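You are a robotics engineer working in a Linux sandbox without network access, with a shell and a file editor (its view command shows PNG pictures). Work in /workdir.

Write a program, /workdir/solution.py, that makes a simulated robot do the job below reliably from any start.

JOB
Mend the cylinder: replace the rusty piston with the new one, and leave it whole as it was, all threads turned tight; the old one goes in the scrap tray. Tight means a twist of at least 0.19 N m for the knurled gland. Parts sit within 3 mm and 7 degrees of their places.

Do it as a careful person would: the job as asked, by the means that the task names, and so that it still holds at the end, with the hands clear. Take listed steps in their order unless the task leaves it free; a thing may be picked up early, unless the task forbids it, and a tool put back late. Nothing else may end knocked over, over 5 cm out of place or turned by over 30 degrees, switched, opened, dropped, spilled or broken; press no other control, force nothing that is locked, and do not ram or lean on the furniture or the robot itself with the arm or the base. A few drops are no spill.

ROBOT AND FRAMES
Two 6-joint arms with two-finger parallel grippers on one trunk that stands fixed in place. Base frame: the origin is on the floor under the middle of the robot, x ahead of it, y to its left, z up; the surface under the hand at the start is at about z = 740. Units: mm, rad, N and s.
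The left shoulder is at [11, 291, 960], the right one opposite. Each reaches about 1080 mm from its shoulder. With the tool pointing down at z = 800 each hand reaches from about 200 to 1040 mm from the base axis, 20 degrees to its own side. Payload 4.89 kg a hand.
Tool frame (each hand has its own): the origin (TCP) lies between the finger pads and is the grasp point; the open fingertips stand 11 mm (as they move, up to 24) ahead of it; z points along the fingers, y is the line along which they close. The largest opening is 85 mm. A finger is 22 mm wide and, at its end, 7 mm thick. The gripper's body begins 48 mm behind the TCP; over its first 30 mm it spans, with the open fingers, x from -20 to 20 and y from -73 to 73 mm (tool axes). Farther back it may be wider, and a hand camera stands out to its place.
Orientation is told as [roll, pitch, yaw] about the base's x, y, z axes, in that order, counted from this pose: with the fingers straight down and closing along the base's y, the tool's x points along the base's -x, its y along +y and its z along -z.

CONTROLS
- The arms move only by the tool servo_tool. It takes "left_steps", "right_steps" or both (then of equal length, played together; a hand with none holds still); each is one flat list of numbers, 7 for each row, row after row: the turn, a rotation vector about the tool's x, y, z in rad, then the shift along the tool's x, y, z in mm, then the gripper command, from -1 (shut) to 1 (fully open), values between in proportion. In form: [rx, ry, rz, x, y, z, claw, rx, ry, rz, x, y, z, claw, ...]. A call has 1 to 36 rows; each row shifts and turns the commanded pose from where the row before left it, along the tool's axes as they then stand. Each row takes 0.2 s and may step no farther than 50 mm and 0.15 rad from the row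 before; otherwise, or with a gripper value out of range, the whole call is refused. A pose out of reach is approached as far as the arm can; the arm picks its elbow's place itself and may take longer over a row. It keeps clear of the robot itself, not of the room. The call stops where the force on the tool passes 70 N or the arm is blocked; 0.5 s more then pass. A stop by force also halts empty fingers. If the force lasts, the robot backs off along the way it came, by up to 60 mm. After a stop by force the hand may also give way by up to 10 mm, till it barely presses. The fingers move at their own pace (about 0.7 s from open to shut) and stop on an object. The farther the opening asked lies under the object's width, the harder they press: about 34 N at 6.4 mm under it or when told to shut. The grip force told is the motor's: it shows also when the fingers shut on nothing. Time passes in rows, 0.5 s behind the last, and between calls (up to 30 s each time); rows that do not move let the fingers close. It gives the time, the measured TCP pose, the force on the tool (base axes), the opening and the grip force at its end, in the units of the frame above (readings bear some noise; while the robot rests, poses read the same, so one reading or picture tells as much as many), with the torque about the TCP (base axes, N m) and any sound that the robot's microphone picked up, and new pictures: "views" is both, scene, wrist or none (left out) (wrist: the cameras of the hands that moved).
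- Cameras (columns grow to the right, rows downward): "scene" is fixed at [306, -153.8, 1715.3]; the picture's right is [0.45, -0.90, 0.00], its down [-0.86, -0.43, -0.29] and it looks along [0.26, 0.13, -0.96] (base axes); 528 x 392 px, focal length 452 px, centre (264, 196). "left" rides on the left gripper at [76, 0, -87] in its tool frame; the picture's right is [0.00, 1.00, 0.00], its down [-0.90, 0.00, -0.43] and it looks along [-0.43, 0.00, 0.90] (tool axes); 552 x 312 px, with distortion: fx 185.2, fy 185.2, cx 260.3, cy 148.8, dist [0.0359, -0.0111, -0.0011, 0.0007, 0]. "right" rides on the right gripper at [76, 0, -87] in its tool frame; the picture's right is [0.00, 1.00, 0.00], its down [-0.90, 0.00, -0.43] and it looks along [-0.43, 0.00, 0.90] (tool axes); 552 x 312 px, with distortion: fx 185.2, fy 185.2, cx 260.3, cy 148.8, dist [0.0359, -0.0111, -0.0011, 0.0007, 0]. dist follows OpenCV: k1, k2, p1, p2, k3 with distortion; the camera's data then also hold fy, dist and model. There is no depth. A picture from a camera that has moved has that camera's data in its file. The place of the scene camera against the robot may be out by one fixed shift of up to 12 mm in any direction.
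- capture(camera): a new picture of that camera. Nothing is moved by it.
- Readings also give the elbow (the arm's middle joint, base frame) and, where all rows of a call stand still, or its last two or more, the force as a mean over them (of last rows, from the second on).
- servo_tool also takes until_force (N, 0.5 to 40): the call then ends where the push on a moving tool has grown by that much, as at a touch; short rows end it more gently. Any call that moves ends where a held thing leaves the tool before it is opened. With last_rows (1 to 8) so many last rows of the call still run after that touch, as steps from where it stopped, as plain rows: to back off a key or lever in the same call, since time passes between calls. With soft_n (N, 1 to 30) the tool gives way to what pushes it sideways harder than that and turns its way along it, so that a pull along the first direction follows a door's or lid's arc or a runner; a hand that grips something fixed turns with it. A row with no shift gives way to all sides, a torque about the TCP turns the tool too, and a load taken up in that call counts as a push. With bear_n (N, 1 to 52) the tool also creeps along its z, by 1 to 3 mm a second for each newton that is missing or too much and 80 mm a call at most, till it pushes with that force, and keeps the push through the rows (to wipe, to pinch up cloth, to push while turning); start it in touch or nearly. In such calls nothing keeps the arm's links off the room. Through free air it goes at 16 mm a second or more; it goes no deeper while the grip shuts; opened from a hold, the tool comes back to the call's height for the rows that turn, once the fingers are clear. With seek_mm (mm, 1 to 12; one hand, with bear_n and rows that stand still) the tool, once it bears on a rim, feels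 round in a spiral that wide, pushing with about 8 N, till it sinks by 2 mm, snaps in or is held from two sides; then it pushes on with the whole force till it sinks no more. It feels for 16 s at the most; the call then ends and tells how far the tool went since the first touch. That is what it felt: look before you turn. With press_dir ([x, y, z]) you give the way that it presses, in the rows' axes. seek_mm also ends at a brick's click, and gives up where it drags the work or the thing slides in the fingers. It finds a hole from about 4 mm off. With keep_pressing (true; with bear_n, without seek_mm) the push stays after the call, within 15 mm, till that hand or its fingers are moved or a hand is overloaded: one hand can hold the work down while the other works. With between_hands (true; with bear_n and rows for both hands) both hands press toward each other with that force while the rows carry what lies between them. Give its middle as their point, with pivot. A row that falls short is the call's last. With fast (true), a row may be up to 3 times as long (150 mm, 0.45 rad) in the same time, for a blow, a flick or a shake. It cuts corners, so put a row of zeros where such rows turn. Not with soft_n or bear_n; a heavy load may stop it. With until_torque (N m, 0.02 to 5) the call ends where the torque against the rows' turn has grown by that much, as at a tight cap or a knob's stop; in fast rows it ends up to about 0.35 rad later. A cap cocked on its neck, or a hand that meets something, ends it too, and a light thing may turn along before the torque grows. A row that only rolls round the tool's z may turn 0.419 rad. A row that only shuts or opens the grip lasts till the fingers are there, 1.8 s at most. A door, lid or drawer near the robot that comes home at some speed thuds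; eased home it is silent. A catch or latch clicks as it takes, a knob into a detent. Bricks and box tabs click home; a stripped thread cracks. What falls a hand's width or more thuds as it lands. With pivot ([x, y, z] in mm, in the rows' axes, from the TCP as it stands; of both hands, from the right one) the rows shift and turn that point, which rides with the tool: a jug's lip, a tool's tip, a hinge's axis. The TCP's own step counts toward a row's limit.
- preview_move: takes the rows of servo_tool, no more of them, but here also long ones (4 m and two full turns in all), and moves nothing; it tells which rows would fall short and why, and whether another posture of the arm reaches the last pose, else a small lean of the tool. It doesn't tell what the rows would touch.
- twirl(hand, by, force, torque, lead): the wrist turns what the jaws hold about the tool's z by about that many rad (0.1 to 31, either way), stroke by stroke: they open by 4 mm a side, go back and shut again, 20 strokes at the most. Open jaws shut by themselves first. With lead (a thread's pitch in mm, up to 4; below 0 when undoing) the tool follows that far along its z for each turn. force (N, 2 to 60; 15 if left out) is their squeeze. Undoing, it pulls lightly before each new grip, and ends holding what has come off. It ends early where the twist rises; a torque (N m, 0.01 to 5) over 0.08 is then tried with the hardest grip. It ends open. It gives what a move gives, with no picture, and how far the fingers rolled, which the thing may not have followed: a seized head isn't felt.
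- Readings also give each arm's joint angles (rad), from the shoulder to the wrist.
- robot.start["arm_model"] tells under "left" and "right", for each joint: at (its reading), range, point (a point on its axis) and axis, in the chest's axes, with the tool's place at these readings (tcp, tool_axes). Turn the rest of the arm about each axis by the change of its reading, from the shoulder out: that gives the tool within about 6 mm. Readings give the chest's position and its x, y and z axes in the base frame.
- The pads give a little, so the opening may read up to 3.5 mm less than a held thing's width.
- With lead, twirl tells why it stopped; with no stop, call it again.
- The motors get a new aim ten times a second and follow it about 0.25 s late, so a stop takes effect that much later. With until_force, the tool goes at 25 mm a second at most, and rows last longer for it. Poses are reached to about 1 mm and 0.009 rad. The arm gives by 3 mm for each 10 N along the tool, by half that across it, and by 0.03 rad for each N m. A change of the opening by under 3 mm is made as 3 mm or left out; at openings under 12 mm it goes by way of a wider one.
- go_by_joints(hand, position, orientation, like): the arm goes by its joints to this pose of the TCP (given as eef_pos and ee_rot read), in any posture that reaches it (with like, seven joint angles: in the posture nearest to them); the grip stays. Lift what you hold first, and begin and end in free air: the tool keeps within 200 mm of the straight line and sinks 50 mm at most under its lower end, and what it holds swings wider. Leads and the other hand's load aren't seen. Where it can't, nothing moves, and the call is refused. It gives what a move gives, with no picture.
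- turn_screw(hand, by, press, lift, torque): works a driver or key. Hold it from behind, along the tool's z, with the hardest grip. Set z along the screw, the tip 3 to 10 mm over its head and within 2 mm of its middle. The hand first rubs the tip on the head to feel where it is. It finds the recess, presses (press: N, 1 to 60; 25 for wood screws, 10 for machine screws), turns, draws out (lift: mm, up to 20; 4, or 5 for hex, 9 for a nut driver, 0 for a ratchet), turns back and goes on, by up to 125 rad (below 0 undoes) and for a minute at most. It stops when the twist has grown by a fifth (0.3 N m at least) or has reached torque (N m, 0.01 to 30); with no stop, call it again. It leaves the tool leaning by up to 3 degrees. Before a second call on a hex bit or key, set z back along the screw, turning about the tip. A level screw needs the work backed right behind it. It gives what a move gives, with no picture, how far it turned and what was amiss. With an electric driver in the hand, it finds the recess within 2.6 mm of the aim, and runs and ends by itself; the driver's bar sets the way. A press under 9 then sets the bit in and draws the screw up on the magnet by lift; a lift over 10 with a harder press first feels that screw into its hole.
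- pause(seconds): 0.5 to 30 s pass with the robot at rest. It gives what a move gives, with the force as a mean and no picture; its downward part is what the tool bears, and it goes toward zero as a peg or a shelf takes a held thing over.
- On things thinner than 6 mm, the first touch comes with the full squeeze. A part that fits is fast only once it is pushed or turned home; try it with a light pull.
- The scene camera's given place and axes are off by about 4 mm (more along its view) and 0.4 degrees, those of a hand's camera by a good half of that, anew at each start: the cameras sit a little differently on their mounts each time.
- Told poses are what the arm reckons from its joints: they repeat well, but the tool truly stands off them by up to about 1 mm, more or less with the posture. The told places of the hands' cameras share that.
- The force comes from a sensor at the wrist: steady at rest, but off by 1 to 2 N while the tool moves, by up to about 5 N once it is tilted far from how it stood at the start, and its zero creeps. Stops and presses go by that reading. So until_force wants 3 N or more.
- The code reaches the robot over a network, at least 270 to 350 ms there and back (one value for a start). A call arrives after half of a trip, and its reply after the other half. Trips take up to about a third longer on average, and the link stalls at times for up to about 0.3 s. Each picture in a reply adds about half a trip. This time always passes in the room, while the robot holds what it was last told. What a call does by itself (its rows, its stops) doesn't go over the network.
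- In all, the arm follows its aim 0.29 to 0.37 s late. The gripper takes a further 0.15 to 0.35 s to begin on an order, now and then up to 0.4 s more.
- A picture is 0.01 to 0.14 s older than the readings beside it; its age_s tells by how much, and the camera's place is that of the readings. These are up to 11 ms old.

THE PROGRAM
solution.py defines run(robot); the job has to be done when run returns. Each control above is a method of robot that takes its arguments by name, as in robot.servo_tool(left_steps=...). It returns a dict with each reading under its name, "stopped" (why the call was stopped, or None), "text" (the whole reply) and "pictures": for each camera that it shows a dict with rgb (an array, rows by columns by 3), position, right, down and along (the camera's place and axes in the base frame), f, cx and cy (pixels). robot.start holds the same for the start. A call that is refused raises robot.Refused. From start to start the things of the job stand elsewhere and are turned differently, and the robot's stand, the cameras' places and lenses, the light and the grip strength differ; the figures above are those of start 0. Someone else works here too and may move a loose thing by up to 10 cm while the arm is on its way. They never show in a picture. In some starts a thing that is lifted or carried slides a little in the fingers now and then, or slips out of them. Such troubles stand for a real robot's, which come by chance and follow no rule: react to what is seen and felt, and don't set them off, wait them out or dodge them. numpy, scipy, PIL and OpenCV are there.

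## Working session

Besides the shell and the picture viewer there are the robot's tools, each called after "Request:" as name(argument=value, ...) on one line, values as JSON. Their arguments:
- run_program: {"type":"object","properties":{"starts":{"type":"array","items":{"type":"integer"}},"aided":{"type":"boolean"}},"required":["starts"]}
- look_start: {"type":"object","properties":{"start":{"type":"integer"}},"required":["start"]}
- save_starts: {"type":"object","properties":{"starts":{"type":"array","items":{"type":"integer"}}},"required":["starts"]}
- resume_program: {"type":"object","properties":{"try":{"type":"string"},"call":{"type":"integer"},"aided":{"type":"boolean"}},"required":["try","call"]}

Start 0 reads:
clock: 0.0
left_eef_pos: [553.3, 90.1, 1121.9]
left_ee_rot: [0.0, 0.0, 0.002]
left_wrist_force: [0.0, 0.0, 0.0]
left_torque: [0.0, 0.0, 0.0]
left_opening: 85.3
left_finger_force: 0.0
left_joint angles: [0.363, 0.204, 0.0, 1.396, 1.602, 1.571, 0.363]
left_elbow: [138.0, 383.0, 1376.0]
right_eef_pos: [579.9, -291.6, 1144.2]
right_ee_rot: [0.0, 0.0, 0.0]
right_wrist_force: [0.0, 0.0, 0.0]
right_torque: [0.0, 0.0, 0.0]
right_opening: 85.3
right_finger_force: 0.1
right_joint angles: [-0.012, 0.063, 0.0, 1.504, 1.566, 1.571, -0.012]
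right_elbow: [87.1, -413.0, 1384.0]
chest position: [-0.1, 0.2, 959.9]
chest axes: [[1.0, 0.0004, 0.0], [-0.0004, 1.0, 0.0], [0.0, 0.0, 1.0]]
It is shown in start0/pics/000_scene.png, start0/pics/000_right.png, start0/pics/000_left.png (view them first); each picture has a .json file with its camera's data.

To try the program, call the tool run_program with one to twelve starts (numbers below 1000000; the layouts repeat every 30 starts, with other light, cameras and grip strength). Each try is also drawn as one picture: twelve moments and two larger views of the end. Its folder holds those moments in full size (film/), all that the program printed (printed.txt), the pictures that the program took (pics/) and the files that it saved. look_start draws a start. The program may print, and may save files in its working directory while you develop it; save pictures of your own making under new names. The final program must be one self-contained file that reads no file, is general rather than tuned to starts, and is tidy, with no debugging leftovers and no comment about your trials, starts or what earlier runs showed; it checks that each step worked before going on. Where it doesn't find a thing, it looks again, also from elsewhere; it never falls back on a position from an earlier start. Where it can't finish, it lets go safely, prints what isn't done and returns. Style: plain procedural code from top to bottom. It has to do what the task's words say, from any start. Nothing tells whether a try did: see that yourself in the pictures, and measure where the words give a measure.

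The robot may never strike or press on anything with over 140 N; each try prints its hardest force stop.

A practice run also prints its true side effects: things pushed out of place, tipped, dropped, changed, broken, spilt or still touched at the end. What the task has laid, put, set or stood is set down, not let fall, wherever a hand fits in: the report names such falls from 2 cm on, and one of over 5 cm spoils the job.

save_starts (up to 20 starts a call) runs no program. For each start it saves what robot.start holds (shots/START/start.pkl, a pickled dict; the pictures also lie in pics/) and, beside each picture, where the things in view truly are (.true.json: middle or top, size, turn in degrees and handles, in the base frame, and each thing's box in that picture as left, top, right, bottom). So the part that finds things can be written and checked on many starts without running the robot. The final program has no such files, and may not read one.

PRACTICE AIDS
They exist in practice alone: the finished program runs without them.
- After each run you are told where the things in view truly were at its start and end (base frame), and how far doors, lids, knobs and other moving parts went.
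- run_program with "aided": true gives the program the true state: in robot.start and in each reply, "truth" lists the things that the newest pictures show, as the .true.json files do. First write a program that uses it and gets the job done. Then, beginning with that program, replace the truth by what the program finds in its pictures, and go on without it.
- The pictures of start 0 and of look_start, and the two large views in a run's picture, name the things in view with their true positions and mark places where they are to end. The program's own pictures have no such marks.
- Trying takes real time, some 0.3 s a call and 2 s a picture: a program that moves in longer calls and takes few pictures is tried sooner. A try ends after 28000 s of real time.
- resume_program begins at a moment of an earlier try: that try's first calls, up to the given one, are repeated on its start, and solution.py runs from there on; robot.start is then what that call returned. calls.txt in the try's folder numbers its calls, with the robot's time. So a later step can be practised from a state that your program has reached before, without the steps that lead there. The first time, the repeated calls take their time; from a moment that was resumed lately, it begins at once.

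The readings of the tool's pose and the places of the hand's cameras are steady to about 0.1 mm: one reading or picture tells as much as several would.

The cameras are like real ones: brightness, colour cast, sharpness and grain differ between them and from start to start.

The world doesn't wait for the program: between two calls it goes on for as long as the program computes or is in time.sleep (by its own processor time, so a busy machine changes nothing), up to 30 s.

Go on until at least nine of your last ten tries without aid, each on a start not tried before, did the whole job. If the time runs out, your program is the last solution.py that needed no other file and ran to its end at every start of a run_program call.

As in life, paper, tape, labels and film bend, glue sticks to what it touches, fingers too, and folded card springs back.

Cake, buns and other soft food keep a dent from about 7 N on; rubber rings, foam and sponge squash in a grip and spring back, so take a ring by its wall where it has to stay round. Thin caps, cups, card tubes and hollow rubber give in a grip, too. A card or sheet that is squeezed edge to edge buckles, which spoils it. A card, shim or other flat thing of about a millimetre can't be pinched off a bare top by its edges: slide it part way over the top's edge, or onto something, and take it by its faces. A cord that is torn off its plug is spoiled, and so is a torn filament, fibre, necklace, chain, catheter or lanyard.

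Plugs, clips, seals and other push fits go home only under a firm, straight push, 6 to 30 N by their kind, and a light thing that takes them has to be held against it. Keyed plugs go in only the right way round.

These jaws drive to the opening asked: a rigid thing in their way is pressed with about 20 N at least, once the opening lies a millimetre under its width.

```bash
cd /workdir; ls -laR . | head -50; cat start0/pics/*.json
```

```text
.:
total 16
drwxr-xr-x  4 agent agent 4096 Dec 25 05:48 .
drwxr-xr-x 22 root  root  4096 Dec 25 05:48 ..
drwxr-xr-x  2 agent agent 4096 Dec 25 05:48 pics
drwxr-xr-x  3 agent agent 4096 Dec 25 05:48 start0

./pics:
total 8
drwxr-xr-x 2 agent agent 4096 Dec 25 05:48 .
drwxr-xr-x 4 agent agent 4096 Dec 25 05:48 ..

./start0:
total 12
drwxr-xr-x 3 agent agent 4096 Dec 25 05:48 .
drwxr-xr-x 4 agent agent 4096 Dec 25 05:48 ..
drwxr-xr-x 2 agent agent 4096 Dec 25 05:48 pics

./start0/pics:
total 768
drwxr-xr-x 2 agent agent   4096 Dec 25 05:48 .
drwxr-xr-x 3 agent agent   4096 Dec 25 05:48 ..
-rw-r--r-- 1 agent agent    271 Jan  1  1970 000_left.json
-rw-r--r-- 1 agent agent 222876 Jan  1  1970 000_left.png
-rw-r--r-- 1 agent agent    267 Jan  1  1970 000_right.json
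-rw-r--r-- 1 agent agent 245255 Jan  1  1970 000_right.png
-rw-r--r-- 1 agent agent    195 Jan  1  1970 000_scene.json
-rw-r--r-- 1 agent agent 294503 Jan  1  1970 000_scene.png
{"position": [477.9, 90.4, 1208.8], "right": [-0.0003, 1.0, 0.0003], "down": [0.9028, 0.0001, 0.4302], "along": [0.4302, 0.0004, -0.9028], "f": 185.2, "cx": 260.3, "cy": 148.8, "fy": 185.2, "dist": [0.0359, -0.0111, -0.0011, 0.0007, 0], "model": "radial", "age_s": 0.055}{"position": [504.5, -291.7, 1231.2], "right": [0.0004, 1.0, 0.0001], "down": [0.9029, -0.0005, 0.43], "along": [0.43, -0.0, -0.9029], "f": 185.2, "cx": 260.3, "cy": 148.8, "fy": 185.2, "dist": [0.0359, -0.0111, -0.0011, 0.0007, 0], "model": "radial", "age_s": 0.026}{"position": [306.0, -153.8, 1715.3], "right": [0.4455, -0.8953, 0.0], "down": [-0.8567, -0.4263, -0.2904], "along": [0.26, 0.1294, -0.9569], "f": 451.5, "cx": 264.0, "cy": 196.0, "age_s": 0.057}
```

View /workdir/start0/pics/000_scene.png

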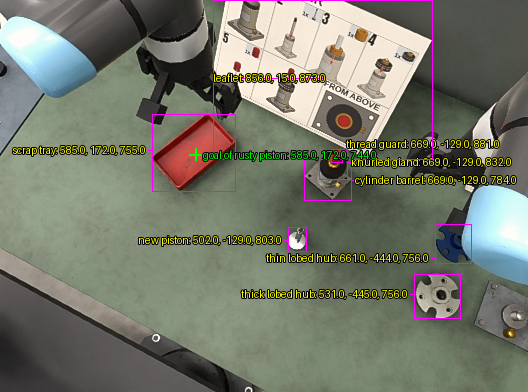

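View /workdir/start0/pics/000_right.png

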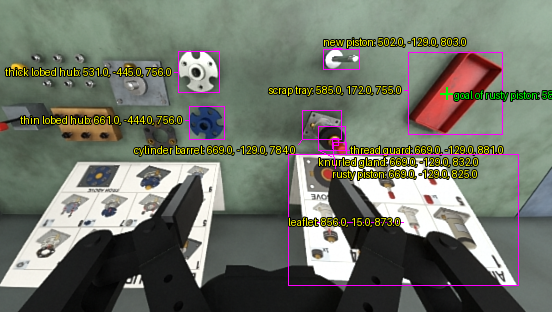

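View /workdir/start0/pics/000_left.png

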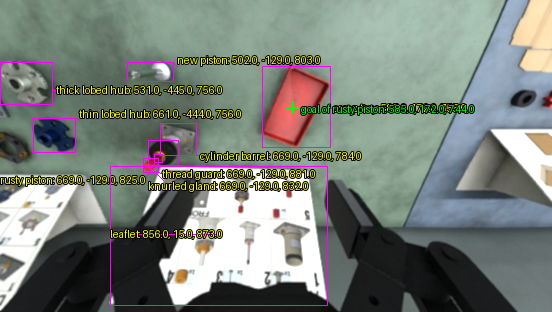

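Request:
save_starts(starts=[0,1,2,3,4,5,6,7,8,9,10,11,12,13,14,15,16,17,18,19])

```text
shots/0: start.pkl, pics/000_scene.true.json, pics/000_right.true.json, pics/000_left.true.json
shots/1: start.pkl, pics/000_scene.true.json, pics/000_right.true.json, pics/000_left.true.json
shots/2: start.pkl, pics/000_scene.true.json, pics/000_right.true.json, pics/000_left.true.json
shots/3: start.pkl, pics/000_scene.true.json, pics/000_right.true.json, pics/000_left.true.json
shots/4: start.pkl, pics/000_scene.true.json, pics/000_right.true.json, pics/000_left.true.json
shots/5: start.pkl, pics/000_scene.true.json, pics/000_right.true.json, pics/000_left.true.json
shots/6: start.pkl, pics/000_scene.true.json, pics/000_right.true.json, pics/000_left.true.json
shots/7: start.pkl, pics/000_scene.true.json, pics/000_right.true.json, pics/000_left.true.json
shots/8: start.pkl, pics/000_scene.true.json, pics/000_right.true.json, pics/000_left.true.json
shots/9: start.pkl, pics/000_scene.true.json, pics/000_right.true.json, pics/000_left.true.json
shots/10: start.pkl, pics/000_scene.true.json, pics/000_right.true.json, pics/000_left.true.json
shots/11: start.pkl, pics/000_scene.true.json, pics/000_right.true.json, pics/000_left.true.json
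shots/12: start.pkl, pics/000_scene.true.json, pics/000_right.true.json, pics/000_left.true.json
shots/13: start.pkl, pics/000_scene.true.json, pics/000_right.true.json, pics/000_left.true.json
shots/14: start.pkl, pics/000_scene.true.json, pics/000_right.true.json, pics/000_left.true.json
shots/15: start.pkl, pics/000_scene.true.json, pics/000_right.true.json, pics/000_left.true.json
shots/16: start.pkl, pics/000_scene.true.json, pics/000_right.true.json, pics/000_left.true.json
shots/17: start.pkl, pics/000_scene.true.json, pics/000_right.true.json, pics/000_left.true.json
shots/18: start.pkl, pics/000_scene.true.json, pics/000_right.true.json, pics/000_left.true.json
shots/19: start.pkl, pics/000_scene.true.json, pics/000_right.true.json, pics/000_left.true.json
```

```bash
cd /workdir; ls; ls shots/0 shots/0/pics; cat shots/0/pics/*scene.true.json; nproc; free -g; python3 -c "import cv2,scipy,numpy;print(cv2.__version__,scipy.__version__,numpy.__version__)"; python3 --version; pip list 2>/dev/null
```

```text
pics
shots
start0
shots/0:
pics
start.pkl

shots/0/pics:
000_left.json
000_left.png
000_left.true.json
000_right.json
000_right.png
000_right.true.json
000_scene.json
000_scene.png
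000_scene.true.json
{"time_s": 0.0, "things": [{"name": "cylinder barrel", "centre": [669.0, -129.0, 784.0], "size": [84.0, 68.0, 88.0], "yaw": -106.0, "tilt": 0, "foot_top_z": [740.0, 828.0], "box": [304, 159, 351, 200]}, {"name": "new piston", "centre": [502.0, -129.0, 803.0], "size": [39.0, 39.0, 126.0], "yaw": 3.0, "tilt": 0, "foot_top_z": [740.0, 866.0], "box": [288, 227, 306, 251]}, {"name": "thread guard", "centre": [669.0, -129.0, 881.0], "size": [19.0, 19.0, 23.0], "yaw": -106.0, "tilt": 0, "foot_top_z": [870.0, 893.0], "box": [331, 149, 342, 162]}, {"name": "knurled gland", "centre": [669.0, -129.0, 832.0], "size": [56.0, 56.0, 31.0], "yaw": -106.0, "tilt": 0, "foot_top_z": [816.0, 847.0], "box": [319, 151, 347, 179]}, {"name": "rusty piston", "centre": [669.0, -129.0, 825.0], "size": [39.0, 39.0, 126.0], "yaw": -106.0, "tilt": 0, "foot_top_z": [762.0, 888.0]}, {"name": "scrap tray", "top": [585.0, 172.0, 744.0], "size": [92.0, 162.0], "yaw": 68.0}, {"name": "scrap tray", "centre": [585.0, 172.0, 755.0], "size": [100.0, 170.0, 30.0], "yaw": -112.0, "tilt": 0, "foot_top_z": [740.0, 770.0], "box": [152, 114, 235, 191]}, {"name": "thick lobed hub", "centre": [531.0, -445.0, 756.0], "size": [92.0, 91.0, 32.0], "yaw": -90.0, "tilt": 0, "foot_top_z": [740.0, 772.0], "box": [414, 274, 460, 318]}, {"name": "leaflet", "centre": [856.0, 15.0, 873.0], "size": [420.0, 193.0, 265.0], "yaw": -92.0, "tilt": 0, "foot_top_z": [740.0, 1005.0], "box": [213, 0, 432, 159]}, {"name": "thin lobed hub", "centre": [661.0, -444.0, 756.0], "size": [92.0, 91.0, 32.0], "yaw": -55.0, "tilt": 0, "foot_top_z": [740.0, 772.0], "box": [435, 224, 471, 263]}]}2
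               total        used        free      shared  buff/cache   available
Mem:               3           0           3           0           0           3
Swap:              0           0           0
4.12.0 1.16.1 2.3.5
Python 3.13.15
```

Request:
save_starts(starts=[20,21,22,23,24,25,26,27,28,29])

```text
shots/20: start.pkl, pics/000_scene.true.json, pics/000_right.true.json, pics/000_left.true.json
shots/21: start.pkl, pics/000_scene.true.json, pics/000_right.true.json, pics/000_left.true.json
shots/22: start.pkl, pics/000_scene.true.json, pics/000_right.true.json, pics/000_left.true.json
shots/23: start.pkl, pics/000_scene.true.json, pics/000_right.true.json, pics/000_left.true.json
shots/24: start.pkl, pics/000_scene.true.json, pics/000_right.true.json, pics/000_left.true.json
shots/25: start.pkl, pics/000_scene.true.json, pics/000_right.true.json, pics/000_left.true.json
shots/26: start.pkl, pics/000_scene.true.json, pics/000_right.true.json, pics/000_left.true.json
shots/27: start.pkl, pics/000_scene.true.json, pics/000_right.true.json, pics/000_left.true.json
shots/28: start.pkl, pics/000_scene.true.json, pics/000_right.true.json, pics/000_left.true.json
shots/29: start.pkl, pics/000_scene.true.json, pics/000_right.true.json, pics/000_left.true.json
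```

```bash
cd /workdir; cat > tmp1.py <<'E'
import pickle,json,numpy as np
from PIL import Image
s=pickle.load(open('shots/0/start.pkl','rb'))
for k,v in s.items():
    if k!='pictures': print(k,v)
print({k:(v if k!='rgb' else v.shape) for k,v in s['pictures']['left'].items()})
im=Image.open('shots/0/pics/000_scene.png'); im.resize((1584,1176),Image.LANCZOS).save('v0.png')
E
python3 tmp1.py
```

```text
stopped None
text clock: 0.0
left_eef_pos: [553.3, 90.1, 1121.9]
left_ee_rot: [0.0, 0.0, 0.002]
left_wrist_force: [0.0, 0.0, 0.0]
left_torque: [0.0, 0.0, 0.0]
left_opening: 85.3
left_finger_force: 0.0
left_joint angles: [0.363, 0.204, 0.0, 1.396, 1.602, 1.571, 0.363]
left_elbow: [138.0, 383.0, 1376.0]
right_eef_pos: [579.9, -291.6, 1144.2]
right_ee_rot: [0.0, 0.0, 0.0]
right_wrist_force: [0.0, 0.0, 0.0]
right_torque: [0.0, 0.0, 0.0]
right_opening: 85.3
right_finger_force: 0.1
right_joint angles: [-0.012, 0.063, 0.0, 1.504, 1.566, 1.571, -0.012]
right_elbow: [87.1, -413.0, 1384.0]
chest position: [-0.1, 0.2, 959.9]
chest axes: [[1.0, 0.0004, 0.0], [-0.0004, 1.0, 0.0], [0.0, 0.0, 1.0]]
clock 0.0
left_eef_pos [553.3, 90.1, 1121.9]
left_ee_rot [0.0, 0.0, 0.002]
left_wrist_force [0.0, 0.0, 0.0]
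left_torque [0.0, 0.0, 0.0]
left_opening 85.3
left_finger_force 0.0
left_joint angles [0.363, 0.204, 0.0, 1.396, 1.602, 1.571, 0.363]
left_elbow [138.0, 383.0, 1376.0]
right_eef_pos [579.9, -291.6, 1144.2]
right_ee_rot [0.0, 0.0, 0.0]
right_wrist_force [0.0, 0.0, 0.0]
right_torque [0.0, 0.0, 0.0]
right_opening 85.3
right_finger_force 0.1
right_joint angles [-0.012, 0.063, 0.0, 1.504, 1.566, 1.571, -0.012]
right_elbow [87.1, -413.0, 1384.0]
chest position [-0.1, 0.2, 959.9]
chest axes [[1.0, 0.0004, 0.0], [-0.0004, 1.0, 0.0], [0.0, 0.0, 1.0]]
arm_model {'left': {'at': [0.36216, 0.20508, 0.0, 1.39661, 1.60151, 1.57097, 0.36285], 'range': [[-2.96706, 2.96706], [-1.65806, 1.95477], [0.0, 0.0], [0.03491, 2.86234], [-1.15192, 4.76475], [-2.96706, 2.96706], [-3.05433, 3.05433]], 'point': [[60.0, 420.0, 0.0], [11.1, 291.0, 0.0], [11.1, 291.0, 0.0], [138.4, 382.8, 416.1], [504.8, 244.0, 404.0], [459.8, 125.2, 404.0], [553.3, 89.8, 304.0]], 'axis': [[0.0, 0.0, -1.0], [0.3543, 0.9351, 0.0], [0.0, 0.0, 0.0], [0.3543, 0.9351, 0.0], [-0.3543, -0.9351, 0.0], [0.9351, -0.3543, -0.0003], [0.0002, -0.0002, 1.0]], 'slides': [False, False, False, False, False, False, False], 'tcp': [553.3, 89.8, 161.9], 'tool_axes': [[-1.0, -0.0007, 0.0002], [-0.0007, 1.0, 0.0002], [-0.0002, 0.0002, -1.0]]}, 'right': {'at': [-0.01134, 0.06213, 0.0, 1.50395, 1.56573, 1.57097, -0.01152], 'range': [[-2.96706, 2.96706], [-1.65806, 1.95477], [0.0, 0.0], [0.03491, 2.86234], [-1.15192, 4.76475], [-2.96706, 2.96706], [-3.05433, 3.05433]], 'point': [[60.0, -420.0, 0.0], [61.6, -282.0, 0.0], [61.6, -282.0, 0.0], [86.5, -413.3, 424.2], [478.5, -417.8, 426.0], [479.9, -290.8, 426.0], [579.9, -291.9, 326.0]], 'axis': [[0.0, 0.0, 1.0], [0.0114, 0.9999, 0.0], [0.0, 0.0, 0.0], [0.0114, 0.9999, 0.0], [-0.0114, -0.9999, 0.0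], [-0.9999, 0.0114, 0.0004], [-0.0004, -0.0002, -1.0]], 'slides': [False, False, False, False, False, False, False], 'tcp': [579.8, -292.0, 183.9], 'tool_axes': [[-1.0, -0.0001, 0.0004], [-0.0001, 1.0, -0.0002], [-0.0004, -0.0002, -1.0]]}}
{'position': array([ 477.9,   90.4, 1208.8]), 'right': array([-3.e-04,  1.e+00,  3.e-04]), 'down': array([9.028e-01, 1.000e-04, 4.302e-01]), 'along': array([ 4.302e-01,  4.000e-04, -9.028e-01]), 'f': 185.2, 'cx': 260.3, 'cy': 148.8, 'fy': 185.2, 'dist': array([ 0.0359, -0.0111, -0.0011,  0.0007,  0.    ]), 'model': 'radial', 'age_s': 0.055, 'rgb': (312, 552, 3)}
```

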